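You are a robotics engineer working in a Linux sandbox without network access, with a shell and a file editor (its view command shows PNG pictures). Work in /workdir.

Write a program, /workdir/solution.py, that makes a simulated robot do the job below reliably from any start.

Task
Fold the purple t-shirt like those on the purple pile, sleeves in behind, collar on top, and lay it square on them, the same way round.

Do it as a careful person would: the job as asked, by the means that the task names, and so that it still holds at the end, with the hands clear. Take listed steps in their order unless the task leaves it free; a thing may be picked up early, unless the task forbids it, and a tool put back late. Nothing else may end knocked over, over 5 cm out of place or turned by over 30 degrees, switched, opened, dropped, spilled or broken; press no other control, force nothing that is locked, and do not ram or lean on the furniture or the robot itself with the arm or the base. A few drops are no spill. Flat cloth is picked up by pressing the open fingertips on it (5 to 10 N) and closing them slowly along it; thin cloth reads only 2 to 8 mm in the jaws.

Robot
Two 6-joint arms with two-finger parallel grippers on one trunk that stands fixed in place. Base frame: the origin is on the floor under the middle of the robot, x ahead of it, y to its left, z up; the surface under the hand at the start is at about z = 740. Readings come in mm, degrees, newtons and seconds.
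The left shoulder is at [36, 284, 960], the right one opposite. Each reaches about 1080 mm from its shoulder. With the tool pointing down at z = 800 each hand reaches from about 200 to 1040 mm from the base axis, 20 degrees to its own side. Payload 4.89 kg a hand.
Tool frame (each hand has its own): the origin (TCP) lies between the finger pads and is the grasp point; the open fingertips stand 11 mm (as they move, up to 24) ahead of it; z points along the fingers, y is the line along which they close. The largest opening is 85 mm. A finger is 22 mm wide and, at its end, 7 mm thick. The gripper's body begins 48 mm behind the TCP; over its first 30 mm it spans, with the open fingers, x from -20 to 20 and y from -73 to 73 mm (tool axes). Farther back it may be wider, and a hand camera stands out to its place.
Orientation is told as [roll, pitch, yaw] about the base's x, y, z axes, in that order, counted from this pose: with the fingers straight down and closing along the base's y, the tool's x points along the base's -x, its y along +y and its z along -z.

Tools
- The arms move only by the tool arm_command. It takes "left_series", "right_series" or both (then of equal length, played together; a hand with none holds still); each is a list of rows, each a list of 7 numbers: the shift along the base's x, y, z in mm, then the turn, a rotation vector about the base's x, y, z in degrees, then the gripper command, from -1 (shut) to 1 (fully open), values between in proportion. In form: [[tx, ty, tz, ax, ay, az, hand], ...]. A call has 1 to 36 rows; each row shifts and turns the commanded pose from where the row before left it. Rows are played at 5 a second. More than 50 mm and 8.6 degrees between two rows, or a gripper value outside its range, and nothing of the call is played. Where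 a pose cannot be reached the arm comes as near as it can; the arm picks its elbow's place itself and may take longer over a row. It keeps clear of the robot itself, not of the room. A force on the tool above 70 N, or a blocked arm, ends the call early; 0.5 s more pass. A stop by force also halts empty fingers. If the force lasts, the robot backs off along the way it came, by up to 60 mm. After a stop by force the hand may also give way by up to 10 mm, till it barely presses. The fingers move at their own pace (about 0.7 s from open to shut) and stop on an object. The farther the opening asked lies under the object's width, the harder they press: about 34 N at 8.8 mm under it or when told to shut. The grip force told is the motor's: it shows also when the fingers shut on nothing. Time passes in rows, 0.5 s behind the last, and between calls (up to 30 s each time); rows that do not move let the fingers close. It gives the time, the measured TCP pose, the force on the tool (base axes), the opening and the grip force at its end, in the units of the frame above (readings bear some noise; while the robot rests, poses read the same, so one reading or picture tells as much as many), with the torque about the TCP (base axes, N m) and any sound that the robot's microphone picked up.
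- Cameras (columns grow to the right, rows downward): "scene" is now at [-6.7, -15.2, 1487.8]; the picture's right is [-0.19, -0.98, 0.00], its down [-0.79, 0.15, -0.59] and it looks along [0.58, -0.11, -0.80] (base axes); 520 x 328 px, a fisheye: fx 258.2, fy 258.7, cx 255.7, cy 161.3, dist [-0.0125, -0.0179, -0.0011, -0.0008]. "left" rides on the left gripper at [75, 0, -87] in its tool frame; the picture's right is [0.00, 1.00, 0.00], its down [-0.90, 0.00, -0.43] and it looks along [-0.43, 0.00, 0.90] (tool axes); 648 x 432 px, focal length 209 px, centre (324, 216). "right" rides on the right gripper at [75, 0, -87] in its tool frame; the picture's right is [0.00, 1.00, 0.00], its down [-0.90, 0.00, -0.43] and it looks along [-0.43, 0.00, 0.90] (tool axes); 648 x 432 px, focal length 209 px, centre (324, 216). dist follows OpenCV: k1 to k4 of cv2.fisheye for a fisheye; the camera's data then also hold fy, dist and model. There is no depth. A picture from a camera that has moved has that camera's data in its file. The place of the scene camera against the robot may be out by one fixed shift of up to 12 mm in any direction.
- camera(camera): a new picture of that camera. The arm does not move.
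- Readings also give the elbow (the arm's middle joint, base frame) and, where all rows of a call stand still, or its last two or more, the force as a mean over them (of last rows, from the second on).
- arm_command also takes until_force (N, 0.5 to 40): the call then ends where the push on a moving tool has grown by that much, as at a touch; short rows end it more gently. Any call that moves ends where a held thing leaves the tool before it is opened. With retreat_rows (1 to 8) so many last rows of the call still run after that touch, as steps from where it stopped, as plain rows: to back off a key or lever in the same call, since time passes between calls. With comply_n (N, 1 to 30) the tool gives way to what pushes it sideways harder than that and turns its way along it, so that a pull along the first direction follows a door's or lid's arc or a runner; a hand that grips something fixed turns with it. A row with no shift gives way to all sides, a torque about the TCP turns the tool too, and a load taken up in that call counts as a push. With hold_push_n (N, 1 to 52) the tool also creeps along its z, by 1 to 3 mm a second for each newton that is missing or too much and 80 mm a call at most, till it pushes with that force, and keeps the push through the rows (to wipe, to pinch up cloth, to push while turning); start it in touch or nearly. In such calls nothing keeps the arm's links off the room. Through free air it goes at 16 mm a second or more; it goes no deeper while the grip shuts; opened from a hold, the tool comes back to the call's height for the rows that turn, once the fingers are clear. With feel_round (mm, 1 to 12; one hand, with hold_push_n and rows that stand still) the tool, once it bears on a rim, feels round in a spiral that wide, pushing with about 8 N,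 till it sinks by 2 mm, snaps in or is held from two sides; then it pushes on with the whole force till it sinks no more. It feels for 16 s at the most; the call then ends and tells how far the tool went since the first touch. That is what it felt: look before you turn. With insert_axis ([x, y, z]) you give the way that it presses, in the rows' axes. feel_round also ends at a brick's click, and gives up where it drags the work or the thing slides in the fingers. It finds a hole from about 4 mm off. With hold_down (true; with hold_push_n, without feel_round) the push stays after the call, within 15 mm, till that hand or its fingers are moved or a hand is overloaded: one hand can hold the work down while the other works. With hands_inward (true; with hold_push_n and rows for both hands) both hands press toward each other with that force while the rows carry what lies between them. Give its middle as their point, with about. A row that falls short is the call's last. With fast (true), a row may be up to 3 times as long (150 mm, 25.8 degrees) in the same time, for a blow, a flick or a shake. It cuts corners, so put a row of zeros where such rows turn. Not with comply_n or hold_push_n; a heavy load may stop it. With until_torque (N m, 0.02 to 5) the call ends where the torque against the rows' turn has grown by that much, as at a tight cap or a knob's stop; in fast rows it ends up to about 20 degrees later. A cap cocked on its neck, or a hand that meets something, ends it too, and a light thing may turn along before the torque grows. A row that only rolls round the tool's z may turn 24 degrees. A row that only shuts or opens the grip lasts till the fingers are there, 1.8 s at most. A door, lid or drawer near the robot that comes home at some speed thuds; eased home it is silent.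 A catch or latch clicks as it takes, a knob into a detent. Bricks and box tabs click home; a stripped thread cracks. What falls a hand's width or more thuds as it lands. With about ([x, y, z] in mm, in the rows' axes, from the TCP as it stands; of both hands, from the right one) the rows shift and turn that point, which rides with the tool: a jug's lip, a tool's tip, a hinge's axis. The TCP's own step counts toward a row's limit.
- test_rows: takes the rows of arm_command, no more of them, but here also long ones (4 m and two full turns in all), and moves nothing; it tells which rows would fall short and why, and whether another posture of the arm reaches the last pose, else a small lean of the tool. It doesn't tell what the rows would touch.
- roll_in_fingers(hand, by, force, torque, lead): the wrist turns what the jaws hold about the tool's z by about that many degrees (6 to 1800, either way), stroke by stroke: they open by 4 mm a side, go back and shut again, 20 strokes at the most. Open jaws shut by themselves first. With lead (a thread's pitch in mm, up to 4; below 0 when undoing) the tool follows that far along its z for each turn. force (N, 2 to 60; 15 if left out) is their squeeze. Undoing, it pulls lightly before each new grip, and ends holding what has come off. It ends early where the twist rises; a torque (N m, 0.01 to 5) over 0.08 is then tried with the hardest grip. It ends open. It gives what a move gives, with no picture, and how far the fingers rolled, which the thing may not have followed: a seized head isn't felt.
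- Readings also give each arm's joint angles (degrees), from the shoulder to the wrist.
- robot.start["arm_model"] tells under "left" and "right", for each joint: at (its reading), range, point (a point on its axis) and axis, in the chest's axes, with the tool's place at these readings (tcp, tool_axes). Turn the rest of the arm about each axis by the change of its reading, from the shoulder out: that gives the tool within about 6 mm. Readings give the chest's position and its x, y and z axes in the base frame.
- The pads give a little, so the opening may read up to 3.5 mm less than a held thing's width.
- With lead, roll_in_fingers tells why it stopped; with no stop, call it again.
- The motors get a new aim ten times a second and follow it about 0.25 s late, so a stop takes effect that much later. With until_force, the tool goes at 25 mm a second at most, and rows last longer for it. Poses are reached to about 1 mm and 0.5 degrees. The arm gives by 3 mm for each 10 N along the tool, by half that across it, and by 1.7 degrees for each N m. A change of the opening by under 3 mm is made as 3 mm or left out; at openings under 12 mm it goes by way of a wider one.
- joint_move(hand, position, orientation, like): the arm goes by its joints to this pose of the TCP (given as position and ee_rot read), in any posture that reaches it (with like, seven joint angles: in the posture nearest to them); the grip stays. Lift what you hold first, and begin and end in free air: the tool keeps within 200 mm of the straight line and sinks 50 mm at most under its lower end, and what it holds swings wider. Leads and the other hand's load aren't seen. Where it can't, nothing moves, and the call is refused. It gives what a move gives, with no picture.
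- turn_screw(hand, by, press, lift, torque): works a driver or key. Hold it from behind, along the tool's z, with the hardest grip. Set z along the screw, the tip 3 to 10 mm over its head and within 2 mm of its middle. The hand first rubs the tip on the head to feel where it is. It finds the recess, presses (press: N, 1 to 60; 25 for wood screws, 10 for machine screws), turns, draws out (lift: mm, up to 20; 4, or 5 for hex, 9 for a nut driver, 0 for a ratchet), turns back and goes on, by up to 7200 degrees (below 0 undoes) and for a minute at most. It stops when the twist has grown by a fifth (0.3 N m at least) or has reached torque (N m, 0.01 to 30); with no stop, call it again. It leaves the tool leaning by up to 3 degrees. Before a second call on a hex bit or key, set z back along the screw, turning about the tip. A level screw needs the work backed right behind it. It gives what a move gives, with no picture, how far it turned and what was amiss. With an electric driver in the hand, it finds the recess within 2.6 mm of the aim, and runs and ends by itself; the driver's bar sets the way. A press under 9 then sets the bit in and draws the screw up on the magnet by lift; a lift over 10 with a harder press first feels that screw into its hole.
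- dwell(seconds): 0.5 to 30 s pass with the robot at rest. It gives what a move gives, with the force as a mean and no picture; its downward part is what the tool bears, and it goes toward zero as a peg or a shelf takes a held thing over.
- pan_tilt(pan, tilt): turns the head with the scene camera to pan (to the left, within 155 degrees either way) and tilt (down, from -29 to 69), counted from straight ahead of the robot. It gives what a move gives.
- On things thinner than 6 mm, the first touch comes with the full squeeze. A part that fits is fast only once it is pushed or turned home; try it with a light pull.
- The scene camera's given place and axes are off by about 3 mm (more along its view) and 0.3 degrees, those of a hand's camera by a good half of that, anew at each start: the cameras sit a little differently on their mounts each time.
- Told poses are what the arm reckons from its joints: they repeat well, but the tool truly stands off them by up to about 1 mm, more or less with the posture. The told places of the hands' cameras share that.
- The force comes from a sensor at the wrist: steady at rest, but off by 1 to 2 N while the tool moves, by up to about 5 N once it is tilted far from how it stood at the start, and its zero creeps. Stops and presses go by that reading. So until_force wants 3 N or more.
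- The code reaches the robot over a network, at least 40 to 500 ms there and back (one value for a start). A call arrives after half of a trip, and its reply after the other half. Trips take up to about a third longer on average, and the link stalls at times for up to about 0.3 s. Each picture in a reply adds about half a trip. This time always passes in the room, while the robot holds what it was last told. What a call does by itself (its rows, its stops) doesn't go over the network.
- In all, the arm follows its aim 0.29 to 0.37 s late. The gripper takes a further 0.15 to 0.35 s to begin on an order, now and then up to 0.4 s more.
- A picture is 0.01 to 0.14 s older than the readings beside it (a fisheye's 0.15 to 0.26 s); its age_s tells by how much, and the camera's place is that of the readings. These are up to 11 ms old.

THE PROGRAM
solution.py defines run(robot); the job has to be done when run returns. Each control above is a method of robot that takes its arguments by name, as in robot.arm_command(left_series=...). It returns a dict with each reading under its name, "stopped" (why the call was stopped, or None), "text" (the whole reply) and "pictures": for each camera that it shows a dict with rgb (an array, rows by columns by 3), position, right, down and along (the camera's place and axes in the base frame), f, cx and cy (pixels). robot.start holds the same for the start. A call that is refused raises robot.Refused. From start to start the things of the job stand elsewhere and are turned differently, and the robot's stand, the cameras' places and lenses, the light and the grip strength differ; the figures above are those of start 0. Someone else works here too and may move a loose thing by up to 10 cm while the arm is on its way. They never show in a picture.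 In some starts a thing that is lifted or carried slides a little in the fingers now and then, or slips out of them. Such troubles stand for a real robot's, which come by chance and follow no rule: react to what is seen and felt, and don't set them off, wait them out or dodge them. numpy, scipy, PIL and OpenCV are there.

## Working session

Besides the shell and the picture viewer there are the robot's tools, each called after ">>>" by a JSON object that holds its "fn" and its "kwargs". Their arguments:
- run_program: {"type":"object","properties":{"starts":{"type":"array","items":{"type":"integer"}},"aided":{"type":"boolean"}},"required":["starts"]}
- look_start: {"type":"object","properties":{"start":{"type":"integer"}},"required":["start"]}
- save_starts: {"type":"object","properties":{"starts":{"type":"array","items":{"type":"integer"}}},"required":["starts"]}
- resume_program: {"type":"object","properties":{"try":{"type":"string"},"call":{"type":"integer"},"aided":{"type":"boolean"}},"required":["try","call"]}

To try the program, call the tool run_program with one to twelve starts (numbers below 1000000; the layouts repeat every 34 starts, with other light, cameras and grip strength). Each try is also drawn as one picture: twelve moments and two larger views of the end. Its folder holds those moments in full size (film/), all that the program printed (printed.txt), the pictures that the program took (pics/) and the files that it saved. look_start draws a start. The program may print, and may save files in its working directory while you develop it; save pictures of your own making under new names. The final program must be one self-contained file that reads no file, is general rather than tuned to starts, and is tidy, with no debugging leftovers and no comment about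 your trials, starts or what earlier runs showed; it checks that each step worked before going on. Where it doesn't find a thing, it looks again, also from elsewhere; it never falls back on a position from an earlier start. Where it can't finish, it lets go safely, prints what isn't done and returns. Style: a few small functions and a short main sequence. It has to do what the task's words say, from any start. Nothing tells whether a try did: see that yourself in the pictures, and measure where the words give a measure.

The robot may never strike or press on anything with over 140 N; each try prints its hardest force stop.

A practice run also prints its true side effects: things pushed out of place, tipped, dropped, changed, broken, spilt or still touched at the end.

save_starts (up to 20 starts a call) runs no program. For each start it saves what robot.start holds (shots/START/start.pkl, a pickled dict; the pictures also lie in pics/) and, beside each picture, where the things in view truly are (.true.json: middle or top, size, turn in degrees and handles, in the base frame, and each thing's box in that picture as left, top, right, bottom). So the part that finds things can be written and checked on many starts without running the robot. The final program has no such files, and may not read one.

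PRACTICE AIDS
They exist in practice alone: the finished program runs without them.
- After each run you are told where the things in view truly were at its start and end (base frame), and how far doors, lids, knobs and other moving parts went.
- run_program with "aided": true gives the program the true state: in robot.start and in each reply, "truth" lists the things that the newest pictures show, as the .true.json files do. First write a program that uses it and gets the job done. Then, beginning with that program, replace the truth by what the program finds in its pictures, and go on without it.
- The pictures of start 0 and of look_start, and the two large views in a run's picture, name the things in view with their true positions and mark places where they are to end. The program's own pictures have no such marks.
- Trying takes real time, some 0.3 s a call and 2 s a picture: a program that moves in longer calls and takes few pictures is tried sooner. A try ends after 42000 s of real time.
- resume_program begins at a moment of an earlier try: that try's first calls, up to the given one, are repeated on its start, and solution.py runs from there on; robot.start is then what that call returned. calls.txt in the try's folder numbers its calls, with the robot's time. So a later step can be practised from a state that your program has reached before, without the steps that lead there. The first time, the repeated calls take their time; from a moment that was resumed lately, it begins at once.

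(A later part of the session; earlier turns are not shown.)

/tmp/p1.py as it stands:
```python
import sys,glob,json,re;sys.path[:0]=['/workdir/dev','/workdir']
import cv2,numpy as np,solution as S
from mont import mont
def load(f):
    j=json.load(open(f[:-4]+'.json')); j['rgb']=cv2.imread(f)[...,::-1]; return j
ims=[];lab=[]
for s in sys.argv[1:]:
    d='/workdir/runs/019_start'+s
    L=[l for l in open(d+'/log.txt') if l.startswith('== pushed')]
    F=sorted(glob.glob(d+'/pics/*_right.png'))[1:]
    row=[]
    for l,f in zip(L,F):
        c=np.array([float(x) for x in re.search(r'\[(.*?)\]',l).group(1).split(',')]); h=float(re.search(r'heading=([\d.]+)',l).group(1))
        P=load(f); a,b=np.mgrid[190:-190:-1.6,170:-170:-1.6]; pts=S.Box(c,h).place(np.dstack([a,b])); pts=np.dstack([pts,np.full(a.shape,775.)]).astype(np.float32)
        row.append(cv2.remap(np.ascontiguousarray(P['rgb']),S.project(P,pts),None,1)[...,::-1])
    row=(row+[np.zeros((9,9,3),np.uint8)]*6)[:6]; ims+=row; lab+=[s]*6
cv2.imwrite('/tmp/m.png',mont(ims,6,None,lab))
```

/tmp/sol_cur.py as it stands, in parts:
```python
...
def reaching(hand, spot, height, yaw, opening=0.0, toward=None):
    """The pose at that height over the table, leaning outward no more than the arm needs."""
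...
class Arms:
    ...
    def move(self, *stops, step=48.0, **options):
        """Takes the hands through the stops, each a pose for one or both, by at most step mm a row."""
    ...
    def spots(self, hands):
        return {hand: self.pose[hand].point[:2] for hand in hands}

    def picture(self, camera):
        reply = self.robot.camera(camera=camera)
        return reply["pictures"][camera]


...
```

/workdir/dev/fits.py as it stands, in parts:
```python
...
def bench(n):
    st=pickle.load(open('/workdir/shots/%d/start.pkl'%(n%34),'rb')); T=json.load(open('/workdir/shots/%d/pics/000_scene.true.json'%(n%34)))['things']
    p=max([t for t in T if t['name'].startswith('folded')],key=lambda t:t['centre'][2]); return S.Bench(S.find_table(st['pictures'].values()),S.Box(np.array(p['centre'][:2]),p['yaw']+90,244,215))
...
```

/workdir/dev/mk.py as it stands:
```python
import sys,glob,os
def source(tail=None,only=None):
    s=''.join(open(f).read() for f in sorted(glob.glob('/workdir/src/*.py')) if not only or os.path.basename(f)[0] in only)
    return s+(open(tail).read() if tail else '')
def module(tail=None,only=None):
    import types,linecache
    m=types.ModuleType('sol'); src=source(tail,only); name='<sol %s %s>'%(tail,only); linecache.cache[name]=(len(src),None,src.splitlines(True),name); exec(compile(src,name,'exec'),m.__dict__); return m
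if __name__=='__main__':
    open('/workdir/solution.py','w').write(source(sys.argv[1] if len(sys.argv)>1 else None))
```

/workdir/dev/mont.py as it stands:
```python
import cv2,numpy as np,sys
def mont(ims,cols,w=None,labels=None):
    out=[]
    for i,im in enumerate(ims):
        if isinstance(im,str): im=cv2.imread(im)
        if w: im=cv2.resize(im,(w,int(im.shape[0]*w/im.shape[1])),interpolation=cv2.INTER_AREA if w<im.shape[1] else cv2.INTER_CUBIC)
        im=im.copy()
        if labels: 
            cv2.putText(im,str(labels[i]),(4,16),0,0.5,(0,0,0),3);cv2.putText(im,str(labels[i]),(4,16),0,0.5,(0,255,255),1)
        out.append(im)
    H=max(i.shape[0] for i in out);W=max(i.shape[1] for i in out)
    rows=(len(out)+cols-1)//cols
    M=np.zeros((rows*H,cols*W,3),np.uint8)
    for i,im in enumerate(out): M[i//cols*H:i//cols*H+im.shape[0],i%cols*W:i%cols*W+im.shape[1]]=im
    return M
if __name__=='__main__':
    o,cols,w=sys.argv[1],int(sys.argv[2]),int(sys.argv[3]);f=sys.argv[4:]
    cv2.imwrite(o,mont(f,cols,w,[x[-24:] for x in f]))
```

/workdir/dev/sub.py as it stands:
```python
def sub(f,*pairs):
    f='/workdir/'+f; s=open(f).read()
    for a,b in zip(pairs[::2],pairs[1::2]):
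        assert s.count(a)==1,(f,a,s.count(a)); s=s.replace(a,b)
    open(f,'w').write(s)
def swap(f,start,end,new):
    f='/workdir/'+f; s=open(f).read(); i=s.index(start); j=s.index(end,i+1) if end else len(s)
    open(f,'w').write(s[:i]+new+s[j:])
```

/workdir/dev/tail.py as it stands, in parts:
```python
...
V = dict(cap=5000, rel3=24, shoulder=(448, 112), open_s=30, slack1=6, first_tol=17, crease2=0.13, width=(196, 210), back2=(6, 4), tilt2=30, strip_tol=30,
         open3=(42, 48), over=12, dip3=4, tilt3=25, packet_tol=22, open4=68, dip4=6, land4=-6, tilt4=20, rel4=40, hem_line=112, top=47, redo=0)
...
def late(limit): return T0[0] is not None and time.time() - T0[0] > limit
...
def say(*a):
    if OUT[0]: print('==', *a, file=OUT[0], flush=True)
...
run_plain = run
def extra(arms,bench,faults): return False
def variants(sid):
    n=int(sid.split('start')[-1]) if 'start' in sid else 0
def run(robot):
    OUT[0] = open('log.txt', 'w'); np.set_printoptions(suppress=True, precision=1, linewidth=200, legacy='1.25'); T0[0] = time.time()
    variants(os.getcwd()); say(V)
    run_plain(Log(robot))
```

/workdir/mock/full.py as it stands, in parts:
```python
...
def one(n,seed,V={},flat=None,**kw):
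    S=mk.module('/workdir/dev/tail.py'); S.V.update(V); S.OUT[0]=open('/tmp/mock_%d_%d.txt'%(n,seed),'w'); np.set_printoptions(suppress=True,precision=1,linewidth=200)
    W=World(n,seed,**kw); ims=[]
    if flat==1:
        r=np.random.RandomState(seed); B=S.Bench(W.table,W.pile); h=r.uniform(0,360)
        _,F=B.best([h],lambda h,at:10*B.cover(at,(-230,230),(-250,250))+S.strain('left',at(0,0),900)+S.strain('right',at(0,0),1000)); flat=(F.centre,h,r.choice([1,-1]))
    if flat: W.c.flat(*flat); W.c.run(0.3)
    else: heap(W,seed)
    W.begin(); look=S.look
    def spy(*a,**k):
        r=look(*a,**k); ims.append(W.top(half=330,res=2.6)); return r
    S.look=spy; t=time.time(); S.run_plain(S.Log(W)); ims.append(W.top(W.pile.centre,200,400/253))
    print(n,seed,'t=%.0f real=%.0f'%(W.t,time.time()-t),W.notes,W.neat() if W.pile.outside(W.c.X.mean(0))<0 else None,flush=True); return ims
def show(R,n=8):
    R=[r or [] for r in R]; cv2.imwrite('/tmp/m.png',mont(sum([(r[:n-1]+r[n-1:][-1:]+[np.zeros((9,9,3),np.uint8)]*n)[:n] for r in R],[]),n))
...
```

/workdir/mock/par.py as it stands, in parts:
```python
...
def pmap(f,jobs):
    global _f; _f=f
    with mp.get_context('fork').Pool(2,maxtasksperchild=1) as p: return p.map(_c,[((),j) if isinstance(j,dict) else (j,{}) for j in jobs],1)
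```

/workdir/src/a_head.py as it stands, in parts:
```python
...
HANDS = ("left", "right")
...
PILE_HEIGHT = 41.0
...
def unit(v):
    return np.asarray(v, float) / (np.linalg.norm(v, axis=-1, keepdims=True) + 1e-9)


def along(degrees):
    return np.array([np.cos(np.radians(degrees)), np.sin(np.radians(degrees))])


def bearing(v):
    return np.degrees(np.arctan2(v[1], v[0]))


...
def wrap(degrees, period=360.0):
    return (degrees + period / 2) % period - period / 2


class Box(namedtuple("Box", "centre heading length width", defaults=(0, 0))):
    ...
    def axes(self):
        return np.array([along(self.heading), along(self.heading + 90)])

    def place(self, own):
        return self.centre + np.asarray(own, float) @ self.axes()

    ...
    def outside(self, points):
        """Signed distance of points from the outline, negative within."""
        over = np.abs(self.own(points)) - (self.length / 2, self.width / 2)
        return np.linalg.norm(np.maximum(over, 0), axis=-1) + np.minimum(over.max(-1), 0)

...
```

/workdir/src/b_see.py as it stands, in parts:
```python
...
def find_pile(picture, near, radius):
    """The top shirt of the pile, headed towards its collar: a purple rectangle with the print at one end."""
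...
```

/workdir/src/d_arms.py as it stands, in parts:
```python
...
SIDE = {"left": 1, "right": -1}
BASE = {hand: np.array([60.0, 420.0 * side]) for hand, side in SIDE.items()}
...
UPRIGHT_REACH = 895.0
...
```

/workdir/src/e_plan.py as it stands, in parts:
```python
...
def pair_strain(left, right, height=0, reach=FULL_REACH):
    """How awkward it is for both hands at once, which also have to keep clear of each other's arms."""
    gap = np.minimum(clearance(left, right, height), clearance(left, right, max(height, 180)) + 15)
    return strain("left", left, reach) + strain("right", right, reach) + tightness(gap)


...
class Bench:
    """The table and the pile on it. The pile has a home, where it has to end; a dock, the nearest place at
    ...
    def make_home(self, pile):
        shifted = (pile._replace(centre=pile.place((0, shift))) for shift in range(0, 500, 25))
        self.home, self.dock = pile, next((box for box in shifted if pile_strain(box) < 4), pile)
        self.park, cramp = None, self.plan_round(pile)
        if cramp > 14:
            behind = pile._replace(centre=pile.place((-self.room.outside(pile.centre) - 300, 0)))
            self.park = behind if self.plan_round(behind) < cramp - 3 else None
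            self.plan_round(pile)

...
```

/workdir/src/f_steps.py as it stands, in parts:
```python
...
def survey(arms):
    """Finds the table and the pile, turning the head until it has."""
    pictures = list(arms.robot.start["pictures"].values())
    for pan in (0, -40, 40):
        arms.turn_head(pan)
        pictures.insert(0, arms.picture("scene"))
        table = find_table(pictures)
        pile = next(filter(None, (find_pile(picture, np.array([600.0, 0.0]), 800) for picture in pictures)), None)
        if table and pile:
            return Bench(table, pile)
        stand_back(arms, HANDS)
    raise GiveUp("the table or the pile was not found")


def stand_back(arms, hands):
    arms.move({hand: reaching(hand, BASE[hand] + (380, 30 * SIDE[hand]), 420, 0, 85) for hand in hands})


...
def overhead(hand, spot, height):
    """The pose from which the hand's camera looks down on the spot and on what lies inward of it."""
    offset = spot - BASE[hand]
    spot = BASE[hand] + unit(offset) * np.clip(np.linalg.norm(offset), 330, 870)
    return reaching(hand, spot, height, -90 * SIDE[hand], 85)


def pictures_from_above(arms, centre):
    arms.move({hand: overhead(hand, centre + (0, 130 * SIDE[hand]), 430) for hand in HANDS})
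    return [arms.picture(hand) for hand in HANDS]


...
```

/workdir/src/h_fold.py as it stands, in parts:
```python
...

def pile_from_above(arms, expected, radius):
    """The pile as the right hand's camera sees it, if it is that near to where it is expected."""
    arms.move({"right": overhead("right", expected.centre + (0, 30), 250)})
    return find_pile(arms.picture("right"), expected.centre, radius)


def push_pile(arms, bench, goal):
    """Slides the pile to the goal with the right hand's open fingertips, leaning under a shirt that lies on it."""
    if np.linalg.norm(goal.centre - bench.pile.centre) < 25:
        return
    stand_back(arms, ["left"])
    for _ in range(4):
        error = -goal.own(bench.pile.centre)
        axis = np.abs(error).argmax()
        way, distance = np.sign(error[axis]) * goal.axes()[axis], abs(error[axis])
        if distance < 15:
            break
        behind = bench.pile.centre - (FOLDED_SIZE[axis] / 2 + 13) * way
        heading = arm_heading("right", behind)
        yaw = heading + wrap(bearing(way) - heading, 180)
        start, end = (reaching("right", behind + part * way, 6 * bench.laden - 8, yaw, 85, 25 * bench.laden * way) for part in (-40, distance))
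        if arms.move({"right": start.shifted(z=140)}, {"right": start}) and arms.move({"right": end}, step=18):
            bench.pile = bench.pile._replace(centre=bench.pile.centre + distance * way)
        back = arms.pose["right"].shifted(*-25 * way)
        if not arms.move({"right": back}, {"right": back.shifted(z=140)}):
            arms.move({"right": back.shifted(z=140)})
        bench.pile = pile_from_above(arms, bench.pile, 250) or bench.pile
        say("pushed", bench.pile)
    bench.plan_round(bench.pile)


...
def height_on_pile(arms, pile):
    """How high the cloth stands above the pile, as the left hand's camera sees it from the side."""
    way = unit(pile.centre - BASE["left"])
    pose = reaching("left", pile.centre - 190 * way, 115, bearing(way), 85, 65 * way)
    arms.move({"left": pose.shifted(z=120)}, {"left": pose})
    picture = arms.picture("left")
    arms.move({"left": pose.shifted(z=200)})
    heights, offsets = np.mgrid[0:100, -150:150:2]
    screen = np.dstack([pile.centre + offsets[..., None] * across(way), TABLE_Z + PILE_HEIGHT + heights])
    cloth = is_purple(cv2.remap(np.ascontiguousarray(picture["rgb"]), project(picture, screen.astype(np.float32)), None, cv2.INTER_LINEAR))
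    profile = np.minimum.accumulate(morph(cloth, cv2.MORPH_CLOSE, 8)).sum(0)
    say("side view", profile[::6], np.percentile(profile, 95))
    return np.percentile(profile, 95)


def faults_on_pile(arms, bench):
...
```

View /tmp/m.png

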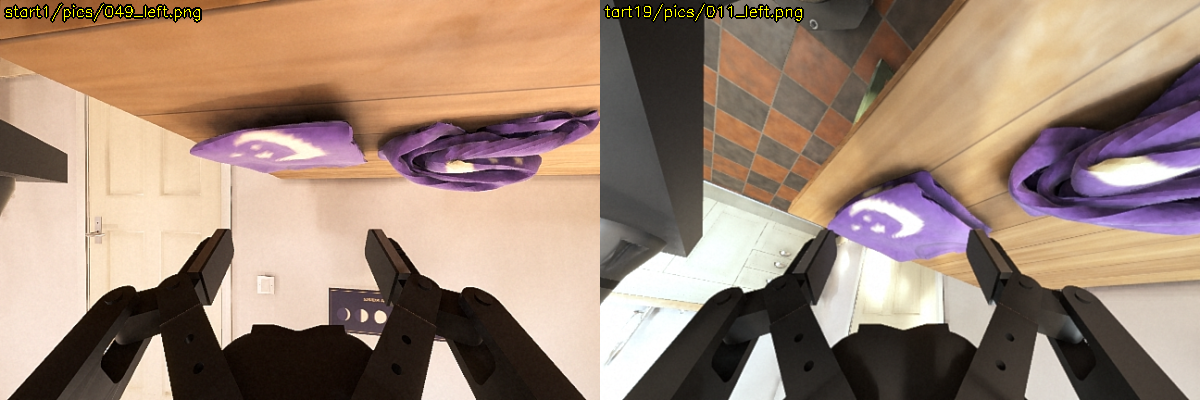

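>>> {"fn": "run_program", "kwargs": {"starts": [1,6,13,28,23], "aided": true}}

```text
start 1: the program ran to its end; ended at 84 s after 24 calls; force stops 0; side effects: none; picture: runs/020_start1/film.png
truly, at the start (base frame, mm): purple t-shirt middle [687.0, 4.0, 766.0], its own corners (two of the hem, then the upper outer ends) [[655.0, 100.0, 742.0], [661.0, -66.0, 742.0], [688.0, -64.0, 756.0], [722.0, 74.0, 741.0]], the middle of its top edge [721.0, -116.0, 748.0], 20% lying open; folded purple t-shirt middle [526.0, -178.0, 771.0], turned -129.0 degrees; folded purple t-shirt middle [541.0, -180.0, 750.0], turned -131.0 degrees
truly, at the end (base frame, mm): purple t-shirt middle [687.0, 4.0, 766.0], its own corners (two of the hem, then the upper outer ends) [[655.0, 100.0, 742.0], [661.0, -66.0, 742.0], [688.0, -64.0, 756.0], [722.0, 74.0, 741.0]], the middle of its top edge [721.0, -116.0, 748.0], 20% lying open

start 6: the program ran to its end; ended at 72 s after 24 calls; force stops 0; side effects: none; picture: runs/020_start6/film.png
truly, at the start (base frame, mm): purple t-shirt middle [797.0, 40.0, 766.0], its own corners (two of the hem, then the upper outer ends) [[806.0, 140.0, 742.0], [744.0, -14.0, 742.0], [770.0, -23.0, 756.0], [857.0, 90.0, 741.0]], the middle of its top edge [780.0, -84.0, 748.0], 20% lying open; folded purple t-shirt middle [610.0, -174.0, 771.0], turned -138.0 degrees; folded purple t-shirt middle [617.0, -180.0, 750.0], turned -141.0 degrees
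truly, at the end (base frame, mm): purple t-shirt middle [797.0, 40.0, 766.0], its own corners (two of the hem, then the upper outer ends) [[806.0, 140.0, 742.0], [744.0, -14.0, 742.0], [770.0, -23.0, 756.0], [857.0, 90.0, 741.0]], the middle of its top edge [780.0, -84.0, 748.0], 20% lying open

start 13: the program ran to its end; ended at 78 s after 24 calls; force stops 0; side effects: none; picture: runs/020_start13/film.png
truly, at the start (base frame, mm): purple t-shirt middle [751.0, 63.0, 766.0], its own corners (two of the hem, then the upper outer ends) [[686.0, 139.0, 742.0], [753.0, -13.0, 742.0], [777.0, 0.0, 756.0], [757.0, 141.0, 741.0]], the middle of its top edge [828.0, -36.0, 748.0], 20% lying open; folded purple t-shirt middle [461.0, -62.0, 771.0], turned -134.0 degrees; folded purple t-shirt middle [470.0, -65.0, 750.0], turned -137.0 degrees
truly, at the end (base frame, mm): purple t-shirt middle [751.0, 63.0, 766.0], its own corners (two of the hem, then the upper outer ends) [[686.0, 139.0, 742.0], [753.0, -13.0, 742.0], [777.0, 0.0, 756.0], [757.0, 141.0, 741.0]], the middle of its top edge [828.0, -36.0, 748.0], 20% lying open

start 28: the program ran to its end; ended at 75 s after 24 calls; force stops 0; side effects: none; picture: runs/020_start28/film.png
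truly, at the start (base frame, mm): purple t-shirt middle [821.0, -16.0, 766.0], its own corners (two of the hem, then the upper outer ends) [[778.0, 75.0, 742.0], [803.0, -90.0, 742.0], [830.0, -84.0, 756.0], [847.0, 57.0, 741.0]], the middle of its top edge [869.0, -132.0, 748.0], 20% lying open; folded purple t-shirt middle [585.0, -243.0, 771.0], turned -143.0 degrees; folded purple t-shirt middle [589.0, -253.0, 750.0], turned -146.0 degrees
truly, at the end (base frame, mm): purple t-shirt middle [821.0, -16.0, 766.0], its own corners (two of the hem, then the upper outer ends) [[778.0, 75.0, 742.0], [803.0, -90.0, 742.0], [830.0, -84.0, 756.0], [847.0, 57.0, 741.0]], the middle of its top edge [869.0, -132.0, 748.0], 20% lying open

start 23: the program ran to its end; ended at 76 s after 24 calls; force stops 0; side effects: none; picture: runs/020_start23/film.png
truly, at the start (base frame, mm): purple t-shirt middle [702.0, 56.0, 766.0], its own corners (two of the hem, then the upper outer ends) [[650.0, 142.0, 742.0], [690.0, -19.0, 742.0], [717.0, -11.0, 756.0], [721.0, 131.0, 741.0]], the middle of its top edge [760.0, -55.0, 748.0], 20% lying open; folded purple t-shirt middle [527.0, -161.0, 771.0], turned -142.0 degrees; folded purple t-shirt middle [531.0, -170.0, 750.0], turned -145.0 degrees
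truly, at the end (base frame, mm): purple t-shirt middle [702.0, 56.0, 766.0], its own corners (two of the hem, then the upper outer ends) [[650.0, 142.0, 742.0], [690.0, -19.0, 742.0], [717.0, -11.0, 756.0], [721.0, 131.0, 741.0]], the middle of its top edge [760.0, -55.0, 748.0], 20% lying open
```

```bash
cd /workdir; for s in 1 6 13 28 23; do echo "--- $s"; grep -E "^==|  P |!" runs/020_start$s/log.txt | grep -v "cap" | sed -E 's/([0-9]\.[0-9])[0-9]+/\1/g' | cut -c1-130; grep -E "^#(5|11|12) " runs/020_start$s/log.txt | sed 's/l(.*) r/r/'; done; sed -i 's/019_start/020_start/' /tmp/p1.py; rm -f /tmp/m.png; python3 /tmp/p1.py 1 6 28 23
```

```text
--- 1
     P [([526.0, -178.0, 771.0], -39.0), ([541.0, -180.0, 750.0], -41.0)]
== home Box(centre=array([ 516.9, -180.3]), heading=320.7, length=214.7, width=197.4) dock Box(centre=array([ 516.9, -180.3]), hea
== pushed Box(centre=array([ 737.4, -350. ]), heading=322.2, length=212.2, width=194.9)
== pushed Box(centre=array([ 518.6, -165.9]), heading=320.3, length=212.4, width=198.7)
== side view [ 0  0  0  0  0  0  3  8 10  8  6  5  6  4  3  1  2  2  2  0  0  0  0  0  0] 9.0
#5 arm_co  t=28.1 real=57 r(629 -271 754|0 0 -39|F -0 1 0|o 85.1) 
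#11 arm_co  t=51.8 real=82 r(616 -251 755|0 0 -39|F 1 -1 0|o 85.1) 
#12 arm_co  t=53.8 real=83 r(636 -267 894|0 0 -39|F 0 1 0|o 85.1) 
--- 6
     P [([610.0, -174.0, 771.0], -48.0), ([617.0, -180.0, 750.0], -51.0)]
== home Box(centre=array([ 595.8, -158.7]), heading=310.1, length=216.2, width=198.5) dock Box(centre=array([ 595.8, -158.7]), hea
== pushed Box(centre=array([ 780.6, -372.1]), heading=312.3, length=212.1, width=194.8)
== pushed Box(centre=array([ 596.4, -143.5]), heading=310.4, length=211.8, width=196.6)
== side view [0 0 0 0 0 3 8 7 5 4 6 5 4 3 3 4 5 3 2 1 0 0 0 0 0] 7.0
#5 arm_co  t=25.2 real=53 r(692 -274 754|-0 -0 -50|F -0 1 0|o 85.0) 
#11 arm_co  t=45.1 real=72 r(676 -247 754|-0 -0 -50|F 0 -2 0|o 85.0) 
#12 arm_co  t=46.7 real=74 r(691 -267 894|0 -0 -50|F -0 -0 0|o 85.0) 
--- 13
     P [([461.0, -62.0, 771.0], -44.0), ([470.0, -65.0, 750.0], -47.0)]
== home Box(centre=array([440.7, -57.2]), heading=313.7, length=211.8, width=194.9) dock Box(centre=array([440.7, -57.2]), heading
== pushed Box(centre=array([ 683.7, -303.6]), heading=313.3, length=211.2, width=194.3)
== pushed Box(centre=array([442. , -45.5]), heading=314.3, length=212.1, width=194.6)
== side view [ 0  0  0  0  0  0 11 24 26 25 24 26 25 23 22 22 23 22 22 21 14  6  0  0  0] 26.0
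#5 arm_co  t=27.5 real=57 r(588 -212 754|-0 0 -46|F -2 1 0|o 85.2) 
#11 arm_co  t=51.0 real=82 r(527 -142 754|0 0 -46|F -1 -1 0|o 85.2) 
#12 arm_co  t=52.8 real=84 r(545 -160 894|-0 -0 -46|F -2 0 -1|o 85.2) 
--- 28
     P [([585.0, -243.0, 771.0], -53.0), ([589.0, -253.0, 750.0], -56.0)]
== home Box(centre=array([ 581.9, -249.4]), heading=305.5, length=223.0, width=200.2) dock Box(centre=array([ 581.9, -249.4]), hea
== pushed Box(centre=array([ 754.2, -475.2]), heading=306.3, length=213.6, width=196.0)
== pushed Box(centre=array([ 582.5, -232.2]), heading=304.6, length=213.8, width=196.6)
== side view [0 0 0 0 0 3 9 8 6 5 7 6 5 4 5 6 6 5 4 3 2 0 0 0 0] 8.5
#5 arm_co  t=25.8 real=53 r(673 -376 755|0 -0 -54|F -1 -0 1|o 85.2) 
#11 arm_co  t=47.4 real=73 r(660 -343 754|0 -0 -54|F 1 -1 1|o 85.2) 
#12 arm_co  t=49.1 real=74 r(674 -363 894|0 0 -54|F -1 -1 0|o 85.2) 
--- 23
     P [([527.0, -161.0, 771.0], -52.0), ([531.0, -170.0, 750.0], -55.0)]
== home Box(centre=array([ 507.9, -162.1]), heading=305.7, length=211.4, width=197.9) dock Box(centre=array([ 507.9, -162.1]), hea
== pushed Box(centre=array([ 689.9, -396.1]), heading=304.9, length=213.2, width=197.1)
== pushed Box(centre=array([ 511.1, -149.6]), heading=304.1, length=213.5, width=197.2)
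== side view [0 0 0 0 0 3 7 6 3 3 4 4 3 3 3 3 4 2 1 1 0 0 0 0 0] 6.0
#5 arm_co  t=27.2 real=56 r(604 -294 754|-0 -0 -54|F -0 0 1|o 85.1) 
#11 arm_co  t=49.8 real=80 r(588 -254 755|-0 0 -54|F 1 -1 0|o 85.1) 
#12 arm_co  t=51.4 real=81 r(603 -274 894|0 0 -54|F 0 0 0|o 85.1) 
```

View /tmp/m.png

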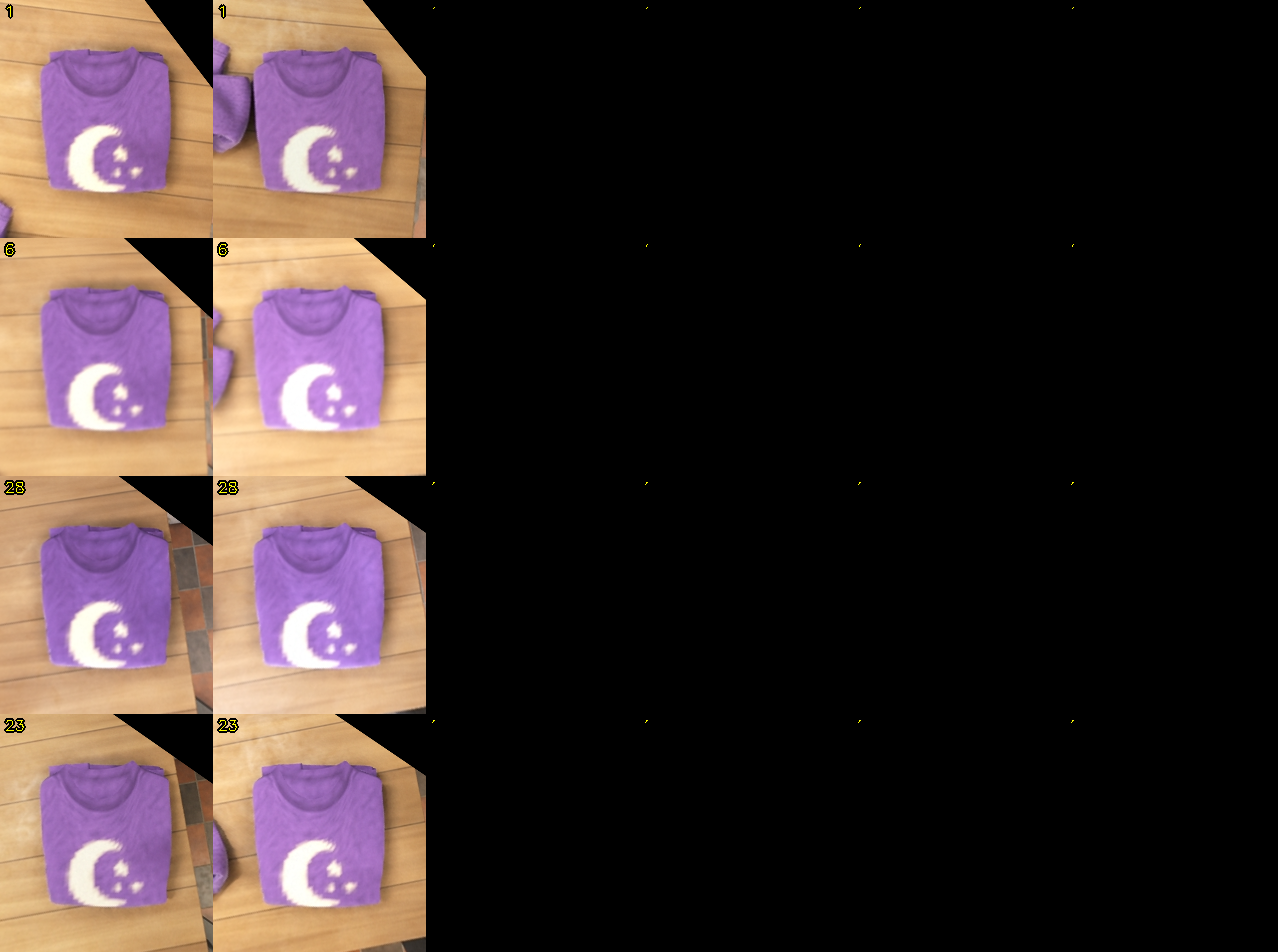

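```bash
cd /workdir; python3 - <<'E'
import sys; sys.path.insert(0,'dev')
from sub import *
sub('src/h_fold.py',"""    way = unit(pile.centre - BASE["left"])
""","""    ways = (along(bearing(pile.centre - BASE["left"]) - turn) for turn in range(0, 181, 10))
    way = next(way for way in ways if np.linalg.norm(pile.centre - 430 * way - BASE["left"]) > 325)
""",
"""        start, end = (reaching("right", behind + part * way, 6 * bench.laden - 8, yaw, 85, 25 * bench.laden * way) for part in (-40, distance))
""","""        shift = distance * way + np.clip(error[1 - axis], -distance / 6, distance / 6) * goal.axes()[1 - axis]
        start, end = (reaching("right", behind + part, 6 * bench.laden - 8, yaw, 85, 25 * bench.laden * way) for part in (-40 * way, shift))
""","bench.pile.centre + distance * way)","bench.pile.centre + shift)",
'''def pile_from_above(arms, expected, radius):
    """The pile as the right hand's camera sees it, if it is that near to where it is expected."""
    arms.move({"right": overhead("right", expected.centre + (0, 30), 250)})
    return find_pile(arms.picture("right"), expected.centre, radius)


''','')
sub('src/f_steps.py','def pictures_from_above(arms, centre):','''def pile_from_above(arms, expected, radius):
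    """The pile as the right hand's camera sees it, if it is that near to where it is expected."""
    arms.move({"right": overhead("right", expected.centre + (0, 30), 250)})
    return find_pile(arms.picture("right"), expected.centre, radius)


def pictures_from_above(arms, centre):''',
"            return Bench(table, pile)\n","            stand_back(arms, [\"left\"])\n            return Bench(table, pile_from_above(arms, pile, 150) or pile)\n")
sub('src/e_plan.py',"            behind = pile._replace(centre=pile.place((-self.room.outside(pile.centre) - 300, 0)))\n",
"            to_wall = along(pile.heading + wrap(self.table.heading + 90 - pile.heading, 180))\n            behind = pile._replace(centre=pile.centre - (self.room.outside(pile.centre) + 300) * to_wall)\n")
swap('dev/tail.py',"def extra(","def run(robot):",'''def extra(arms,bench,faults):
    if V['pat']:
        P=bench.pile; spots={h:P.place((78,SIDE[h]*78)) for h in HANDS}
        st=lambda z:{h:reaching(h,spots[h],z,P.heading+SIDE[h]*25*(np.linalg.norm(spots[h]-BASE[h])<UPRIGHT_REACH),30) for h in HANDS}
        if pair_strain(*spots.values(),60)<8:
            arms.move(st(160),st(PILE_HEIGHT+45)); arms.move(st(PILE_HEIGHT+17),step=10); arms.move(st(160)); say('patted'); arms.picture('scene')
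            say('after pat',faults_on_pile(arms,bench))
    return not late(V['redo'])
def variants(sid):
    n=int(sid.split('start')[-1]) if 'start' in sid else 0
    V.update(redo=2500, pat=1)
    if n in (205,232,223,208): V.update(hem_line=118)
    if n in (205,217,218,208): V.update(open4=60, land4=-4)
    if n in (217,232,236,208): V.update(dip3=7)
''')
sub('dev/tail.py',"redo=0)","redo=0, pat=0)")
E
python3 dev/mk.py dev/tail.py; cat > /tmp/r1.py <<'E'
import sys;sys.path.insert(0,'/workdir/mock')
from full import *
show(pmap(one,[dict(n=n,seed=s,flat=1,V=dict(cap=200,pat=1,redo=-1,**v)) for n,s,v in((13,1,dict()),(19,2,dict(dip3=7, open4=60)))]),9)
E
rm -f /tmp/m.png; time timeout 560 python3 /tmp/r1.py; grep -h "^==" /tmp/mock_13_1.txt /tmp/mock_19_2.txt | sed -E 's/([0-9]\.[0-9])[0-9]+/\1/g' | cut -c1-170
```

```text
== pushed Box(centre=array([ 690.1, -280.6]), heading=np.float64(315.5), length=np.float64(245.6), width=np.float64(216.5))
== LOOK area 167731.2 print 4425.0 support 1600 Box(centre=array([1087.1,   63.1]), heading=np.float64(150.1), length=0, width=0)
== side 1 [0.  0.  0.1 0.  0.  0. ]
== side -1 [0.  0.  0.2 0.  0.  0. ]
== plan 4.6 Box(centre=array([908.5, -15.7]), heading=np.int64(150), length=0, width=0) 1 ['left', 'right']
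== op1 reads [3.2, 2.8]
== crease 0.0 -128 bent 2.0
== second: nape [450.  89.] 0.8 seam 226 hem -9 tip [417. 415.] creases 0.0
== TROUBLE the open side does not lie flat
== LOOK area 175937.5 print 3475.0 support -1690 Box(centre=array([186.2, 134.9]), heading=np.float64(329.2), length=0, width=0)
== side 1 [1.3 2.5 8.4 0.7 2.2 0.2]
== side -1 [0.6 2.5 4.9 0.7 0.  0.2]
== holds [(np.float64(2.5), 455), (np.float64(9.3), 510), (np.float64(9.9), 510), (np.float64(10.5), 400), (np.float64(10.8), 510)]
== TROUBLE a pinch missed the cloth
== LOOK area 175250.0 print 3112.5 support -1295 Box(centre=array([202.4, 144.6]), heading=np.float64(333.4), length=0, width=0)
== holds [(np.float64(10.1), 510), (np.float64(10.8), 510), (np.float64(10.9), 510), (np.float64(11.3), 510), (np.float64(12.9), 510)]
== TROUBLE a pinch missed the cloth
== LOOK area 176443.7 print 3562.5 support -1632 Box(centre=array([205.5, 153.2]), heading=np.float64(322.4), length=0, width=0)
== holds [(np.float64(1.9), 455), (np.float64(9.3), 510), (np.float64(11.0), 510), (np.float64(11.9), 510), (np.float64(12.9), 510)]
== TROUBLE a pinch missed the cloth
== LOOK area 175481.2 print 3275.0 support -1639 Box(centre=array([204.9, 152.7]), heading=np.float64(322.2), length=0, width=0)
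== holds [(np.float64(2.2), 455), (np.float64(9.7), 510), (np.float64(10.5), 400), (np.float64(10.8), 510), (np.float64(11.1), 400)]
== TROUBLE a pinch missed the cloth
== LOOK area 175456.2 print 3362.5 support -1642 Box(centre=array([191. , 139.1]), heading=np.float64(326.7), length=0, width=0)
== holds [(np.float64(2.2), 455), (np.float64(9.7), 510), (np.float64(11.0), 510), (np.float64(11.3), 510), (np.float64(12.8), 510)]
== print pixels 6
== lay 1.3 Box(centre=array([ 363.5, -152.1]), heading=np.int64(45), length=0, width=0) 1 1 203.8
== LOOK area 105718.7 print 3881.2 support 403 Box(centre=array([ 271.1, -204.8]), heading=np.float64(48.0), length=0, width=0)
== holds [(np.float64(9.8), 400), (np.float64(11.1), 510), (np.float64(12.6), 510), (np.float64(13.0), 510), (np.float64(13.3), 400)]
== print pixels 301
== lay 1.8 Box(centre=array([977.5,  56.7]), heading=np.int64(150), length=0, width=0) -1 -1 385.2
== LOOK area 99637.5 print 4162.5 support 278 Box(centre=array([734.3, -56.5]), heading=np.float64(49.2), length=0, width=0)
== holds [(np.float64(11.6), 510), (np.float64(13.1), 400), (np.float64(17.1), 490)]
== print pixels 1
== lay 10.4 Box(centre=array([ 310.9, -171. ]), heading=np.int64(45), length=0, width=0) 1 1 315.0
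== LOOK area 101606.2 print 4112.5 support 271 Box(centre=array([ 483.3, -397.3]), heading=np.float64(100.1), length=0, width=0)
== holds [(np.float64(1.9), 455), (np.float64(2.6), 455), (np.float64(10.7), 510), (np.float64(11.7), 400), (np.float64(12.8), 510)]
== print pixels 1
== lay 13.9 Box(centre=array([582.1, 330.4]), heading=np.int64(-45), length=0, width=0) 1 1 259.7
== LOOK area 91343.7 print 4193.7 support 342 Box(centre=array([953.4, 108. ]), heading=np.float64(161.7), length=0, width=0)
== holds [(np.float64(10.7), 400), (np.float64(13.3), 510), (np.float64(13.9), 400), (np.float64(14.8), 400), (np.float64(19.7), 510)]
== print pixels 311
== lay 0.8 Box(centre=array([907.7,  19.7]), heading=np.int64(135), length=0, width=0) -1 -1 266.1
== LOOK area 87950.0 print 4450.0 support 318 Box(centre=array([ 684.7, -120.1]), heading=np.float64(43.1), length=0, width=0)
== holds [(np.float64(10.0), 400), (np.float64(11.6), 510), (np.float64(18.4), 510), (np.float64(22.9), 400)]
== print pixels 0
== lay 3.7 Box(centre=array([566.5, 241.6]), heading=np.int64(-30), length=0, width=0) 1 1 350.7
== LOOK area 86850.0 print 3375.0 support 339 Box(centre=array([420.3, -13.9]), heading=np.float64(53.1), length=0, width=0)
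== holds [(np.float64(3.4), 455), (np.float64(3.9), 455), (np.float64(10.1), 510), (np.float64(10.7), 510), (np.float64(11.3), 400)]
== print pixels 337
== lay 4.8 Box(centre=array([890.4,   1.6]), heading=np.int64(135), length=0, width=0) -1 -1 200.7
== LOOK area 77837.5 print 4156.2 support 329 Box(centre=array([615.9, 336.8]), heading=np.float64(-49.3), length=0, width=0)
== holds [(np.float64(10.7), 455), (np.float64(11.0), 510), (np.float64(11.1), 400), (np.float64(12.4), 510), (np.float64(18.3), 400)]
== print pixels 279
== lay 6.7 Box(centre=array([890.4,   1.6]), heading=np.int64(135), length=0, width=0) -1 -1 208.1
== LOOK area 72956.2 print 2337.5 support 347 Box(centre=array([549.1, 279.3]), heading=np.float64(329.5), length=0, width=0)
== holds [(np.float64(9.7), 510), (np.float64(12.6), 510)]
== print pixels 0
== lay 12.2 Box(centre=array([ 310.9, -171. ]), heading=np.int64(45), length=0, width=0) 1 1 336.5
== LOOK area 88193.7 print 3481.2 support 552 Box(centre=array([ 521.6, -183.7]), heading=np.float64(134.9), length=0, width=0)
== holds [(np.float64(12.0), 510), (np.float64(12.4), 510), (np.float64(13.7), 510), (np.float64(13.8), 510), (np.float64(17.9), 510)]
== TROUBLE a pinch missed the cloth
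== LOOK area 87287.5 print 737.5 support 560 Box(centre=array([ 509.7, -191.5]), heading=np.float64(132.1), length=0, width=0)
== holds [(np.float64(11.7), 510), (np.float64(12.1), 510), (np.float64(14.1), 510), (np.float64(14.3), 510), (np.float64(18.0), 510)]
== TROUBLE a pinch missed the cloth
== LOOK area 83856.2 print 2006.2 support 525 Box(centre=array([ 508.9, -191.6]), heading=np.float64(131.8), length=0, width=0)
== holds [(np.float64(9.9), 510), (np.float64(11.8), 510), (np.float64(12.4), 510), (np.float64(14.5), 510), (np.float64(14.7), 510)]
== TROUBLE a pinch missed the cloth
== LOOK area 53681.2 print 4356.2 support 146 Box(centre=array([240.9, 189.9]), heading=np.float64(307.2), length=0, width=0)
== holds [(np.float64(8.3), 510), (np.float64(9.9), 510), (np.float64(11.0), 510), (np.float64(11.1), 510), (np.float64(12.4), 510)]
== TROUBLE a pinch missed the cloth
== LOOK area 53687.5 print 4425.0 support 140 Box(centre=array([254.9, 207.7]), heading=np.float64(314.8), length=0, width=0)
== holds [(np.float64(8.3), 510), (np.float64(9.9), 510), (np.float64(12.7), 510), (np.float64(13.0), 510), (np.float64(13.2), 510)]
== TROUBLE a pinch missed the cloth
== LOOK area 53650.0 print 4400.0 support 150 Box(centre=array([246.9, 195.3]), heading=np.float64(307.5), length=0, width=0)
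== holds [(np.float64(8.3), 510), (np.float64(9.9), 510), (np.float64(11.1), 510), (np.float64(12.4), 510), (np.float64(13.0), 510)]
== TROUBLE a pinch missed the cloth
== LOOK area 53575.0 print 4425.0 support 147 Box(centre=array([237.2, 188.1]), heading=np.float64(308.4), length=0, width=0)
== holds [(np.float64(8.3), 510), (np.float64(9.9), 510), (np.float64(10.7), 510), (np.float64(13.0), 510), (np.float64(14.6), 510)]
== TROUBLE a pinch missed the cloth
== LOOK area 53606.2 print 4418.7 support 136 Box(centre=array([261.9, 215. ]), heading=np.float64(-47.1), length=0, width=0)
== holds [(np.float64(8.3), 510), (np.float64(9.9), 510), (np.float64(12.6), 510), (np.float64(12.7), 510), (np.float64(13.1), 510)]
== TROUBLE a pinch missed the cloth
== LOOK area 167606.2 print 0.0 support 1608 Box(centre=array([887.6, 304.6]), heading=np.float64(157.0), length=0, width=0)
== holds [(np.float64(0.2), 455), (np.float64(2.2), 490), (np.float64(8.1), 400), (np.float64(9.7), 510), (np.float64(10.2), 510)]
== print pixels 393
== lay 7.3 Box(centre=array([875., 332.]), heading=np.int64(165), length=0, width=0) -1 -1 224.8
== LOOK area 165050.0 print 4381.2 support 1427 Box(centre=array([480.4, 427.7]), heading=np.float64(-14.4), length=0, width=0)
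== side 1 [0.  0.  0.3 0.2 0.  0. ]
== side -1 [0.  0.  0.4 0.2 0.  0. ]
== holds [(np.float64(2.3), 490), (np.float64(2.5), 400), (np.float64(4.6), 455), (np.float64(9.9), 510), (np.float64(10.2), 510)]
== print pixels 7
== lay 8.6 Box(centre=array([425., 432.]), heading=np.int64(-15), length=0, width=0) 1 1 304.7
== LOOK area 160762.5 print 4475.0 support 1240 Box(centre=array([395.5, 440.6]), heading=np.float64(-14.6), length=0, width=0)
== side 1 [0.  0.  0.2 0.1 0.  0. ]
== side -1 [0.  0.  0.2 0.1 0.  0. ]
== holds [(np.float64(0.5), 455), (np.float64(2.5), 400), (np.float64(6.3), 490), (np.float64(11.8), 510), (np.float64(18.2), 510)]
== print pixels 400
== lay 7.3 Box(centre=array([875., 332.]), heading=np.int64(165), length=0, width=0) -1 -1 228.8
== LOOK area 156168.7 print 4512.5 support 1152 Box(centre=array([467.2, 447.4]), heading=np.float64(342.7), length=0, width=0)
== side 1 [0.  0.  0.2 0.1 0.  0. ]
== side -1 [0.  0.  0.3 0.1 0.  0. ]
== holds [(np.float64(2.3), 490), (np.float64(2.5), 400), (np.float64(4.6), 455), (np.float64(9.7), 510), (np.float64(10.2), 510)]
== print pixels 4
== lay 8.6 Box(centre=array([425., 432.]), heading=np.int64(-15), length=0, width=0) 1 1 304.5
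== LOOK area 160375.0 print 4550.0 support 1239 Box(centre=array([394.8, 440.7]), heading=np.float64(344.9), length=0, width=0)
== side 1 [0.  0.  0.2 0.  0.  0. ]
== side -1 [0.  0.  0.2 0.  0.  0. ]
== plan 14.8 Box(centre=array([800., 607.]), heading=np.int64(250), length=0, width=0) -1 ['right', 'left']
== op1 reads [2.8, 2.4]
== crease -0.0 128 bent 1.2
== second: nape [454.  94.] 0.8 seam 244 hem 0 tip [ 361. -249.] creases 0.0
== grips ('right', 'left') [ 352. -134.   22.  -37.] [346. 115.  22.  18.]
== strip Box(centre=array([742.2, 403. ]), heading=np.float64(249.6), length=np.float64(457.1), width=np.float64(184.1)) out 9.0 off [229.7  -6.7] widths [195. 187. 189. 
== slide 300 held {'left': array([426.3, -76. ]), 'right': array([432.7,  76. ])} op3 reads {'left': 2.8, 'right': 2.8} op2 side left
== hem 1.3 [-99.7  87.2]
== faults: moon [-35.  -3.] turn -4 out 9 creases 0.0
== packet Box(centre=array([685. , 263.9]), heading=np.float64(430.9), length=np.float64(235.8), width=np.float64(212.5)) []
== pile Box(centre=array([470.4,  -7.4]), heading=np.float64(353.6), length=np.float64(240.7), width=np.float64(212.2))
== corners {'left': array([104.7,  82. ]), 'right': array([100.1, -82. ])}
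== op4 reads [5.6, 4.4]
== END ['its print is not on top']
== side view [ 0  0  0 10 13 13 16 33 46 56 60 64 67 69 70 71 65 62 63 64 63 62 58 47  0] 70.0
== patted
== faults: moon [  6. -21.] turn 38 out 12 creases 0.2
== END ['its collar is out of place', 'it lies askew']
== side view [ 0  0  0 10 13 13 16 27 36 48 54 54 54 56 60 64 64 65 65 64 63 60 57  1  0] 65.0
== after pat ['its collar is out of place', 'it lies askew', 'it is bunched up']
== apart reads [2.0, 7.4]
== print pixels 379
== lay 6.8 Box(centre=array([875., 232.]), heading=np.int64(150), length=0, width=0) -1 -1 174.7
== LOOK area 20387.5 print 3575.0 support 246 Box(centre=array([1024.8,  623.5]), heading=np.float64(226.8), length=0, width=0)
== holds [(np.float64(8.4), 510)]
== TROUBLE a pinch missed the cloth
== LOOK area 22512.5 print 3406.2 support 95 Box(centre=array([ 797.9, -110.8]), heading=np.float64(72.2), length=0, width=0)
== holds [(np.float64(8.7), 510)]
== print pixels 100
== lay 0.2 Box(centre=array([875., 182.]), heading=np.int64(150), length=0, width=0) -1 -1 198.8
== LOOK area 22975.0 print 4125.0 support 119 Box(centre=array([ 989.8, -187.5]), heading=np.float64(98.4), length=0, width=0)
== holds []
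== LOOK area 15275.0 print 987.5 support 185 Box(centre=array([681.9, 646.9]), heading=np.float64(219.9), length=0, width=0)
== holds []
real	9m20.010s
user	0m0.510s
sys	0m0.037s
```

```bash
cd /workdir; pkill -f /tmp/r1.py; sleep 1; ps aux | grep python | head -5; cp solution.py dev/sol_021.py
```

```text
agent     3629  0.0  0.0   1368   352 ?        R    17:24   0:00 grep python
```

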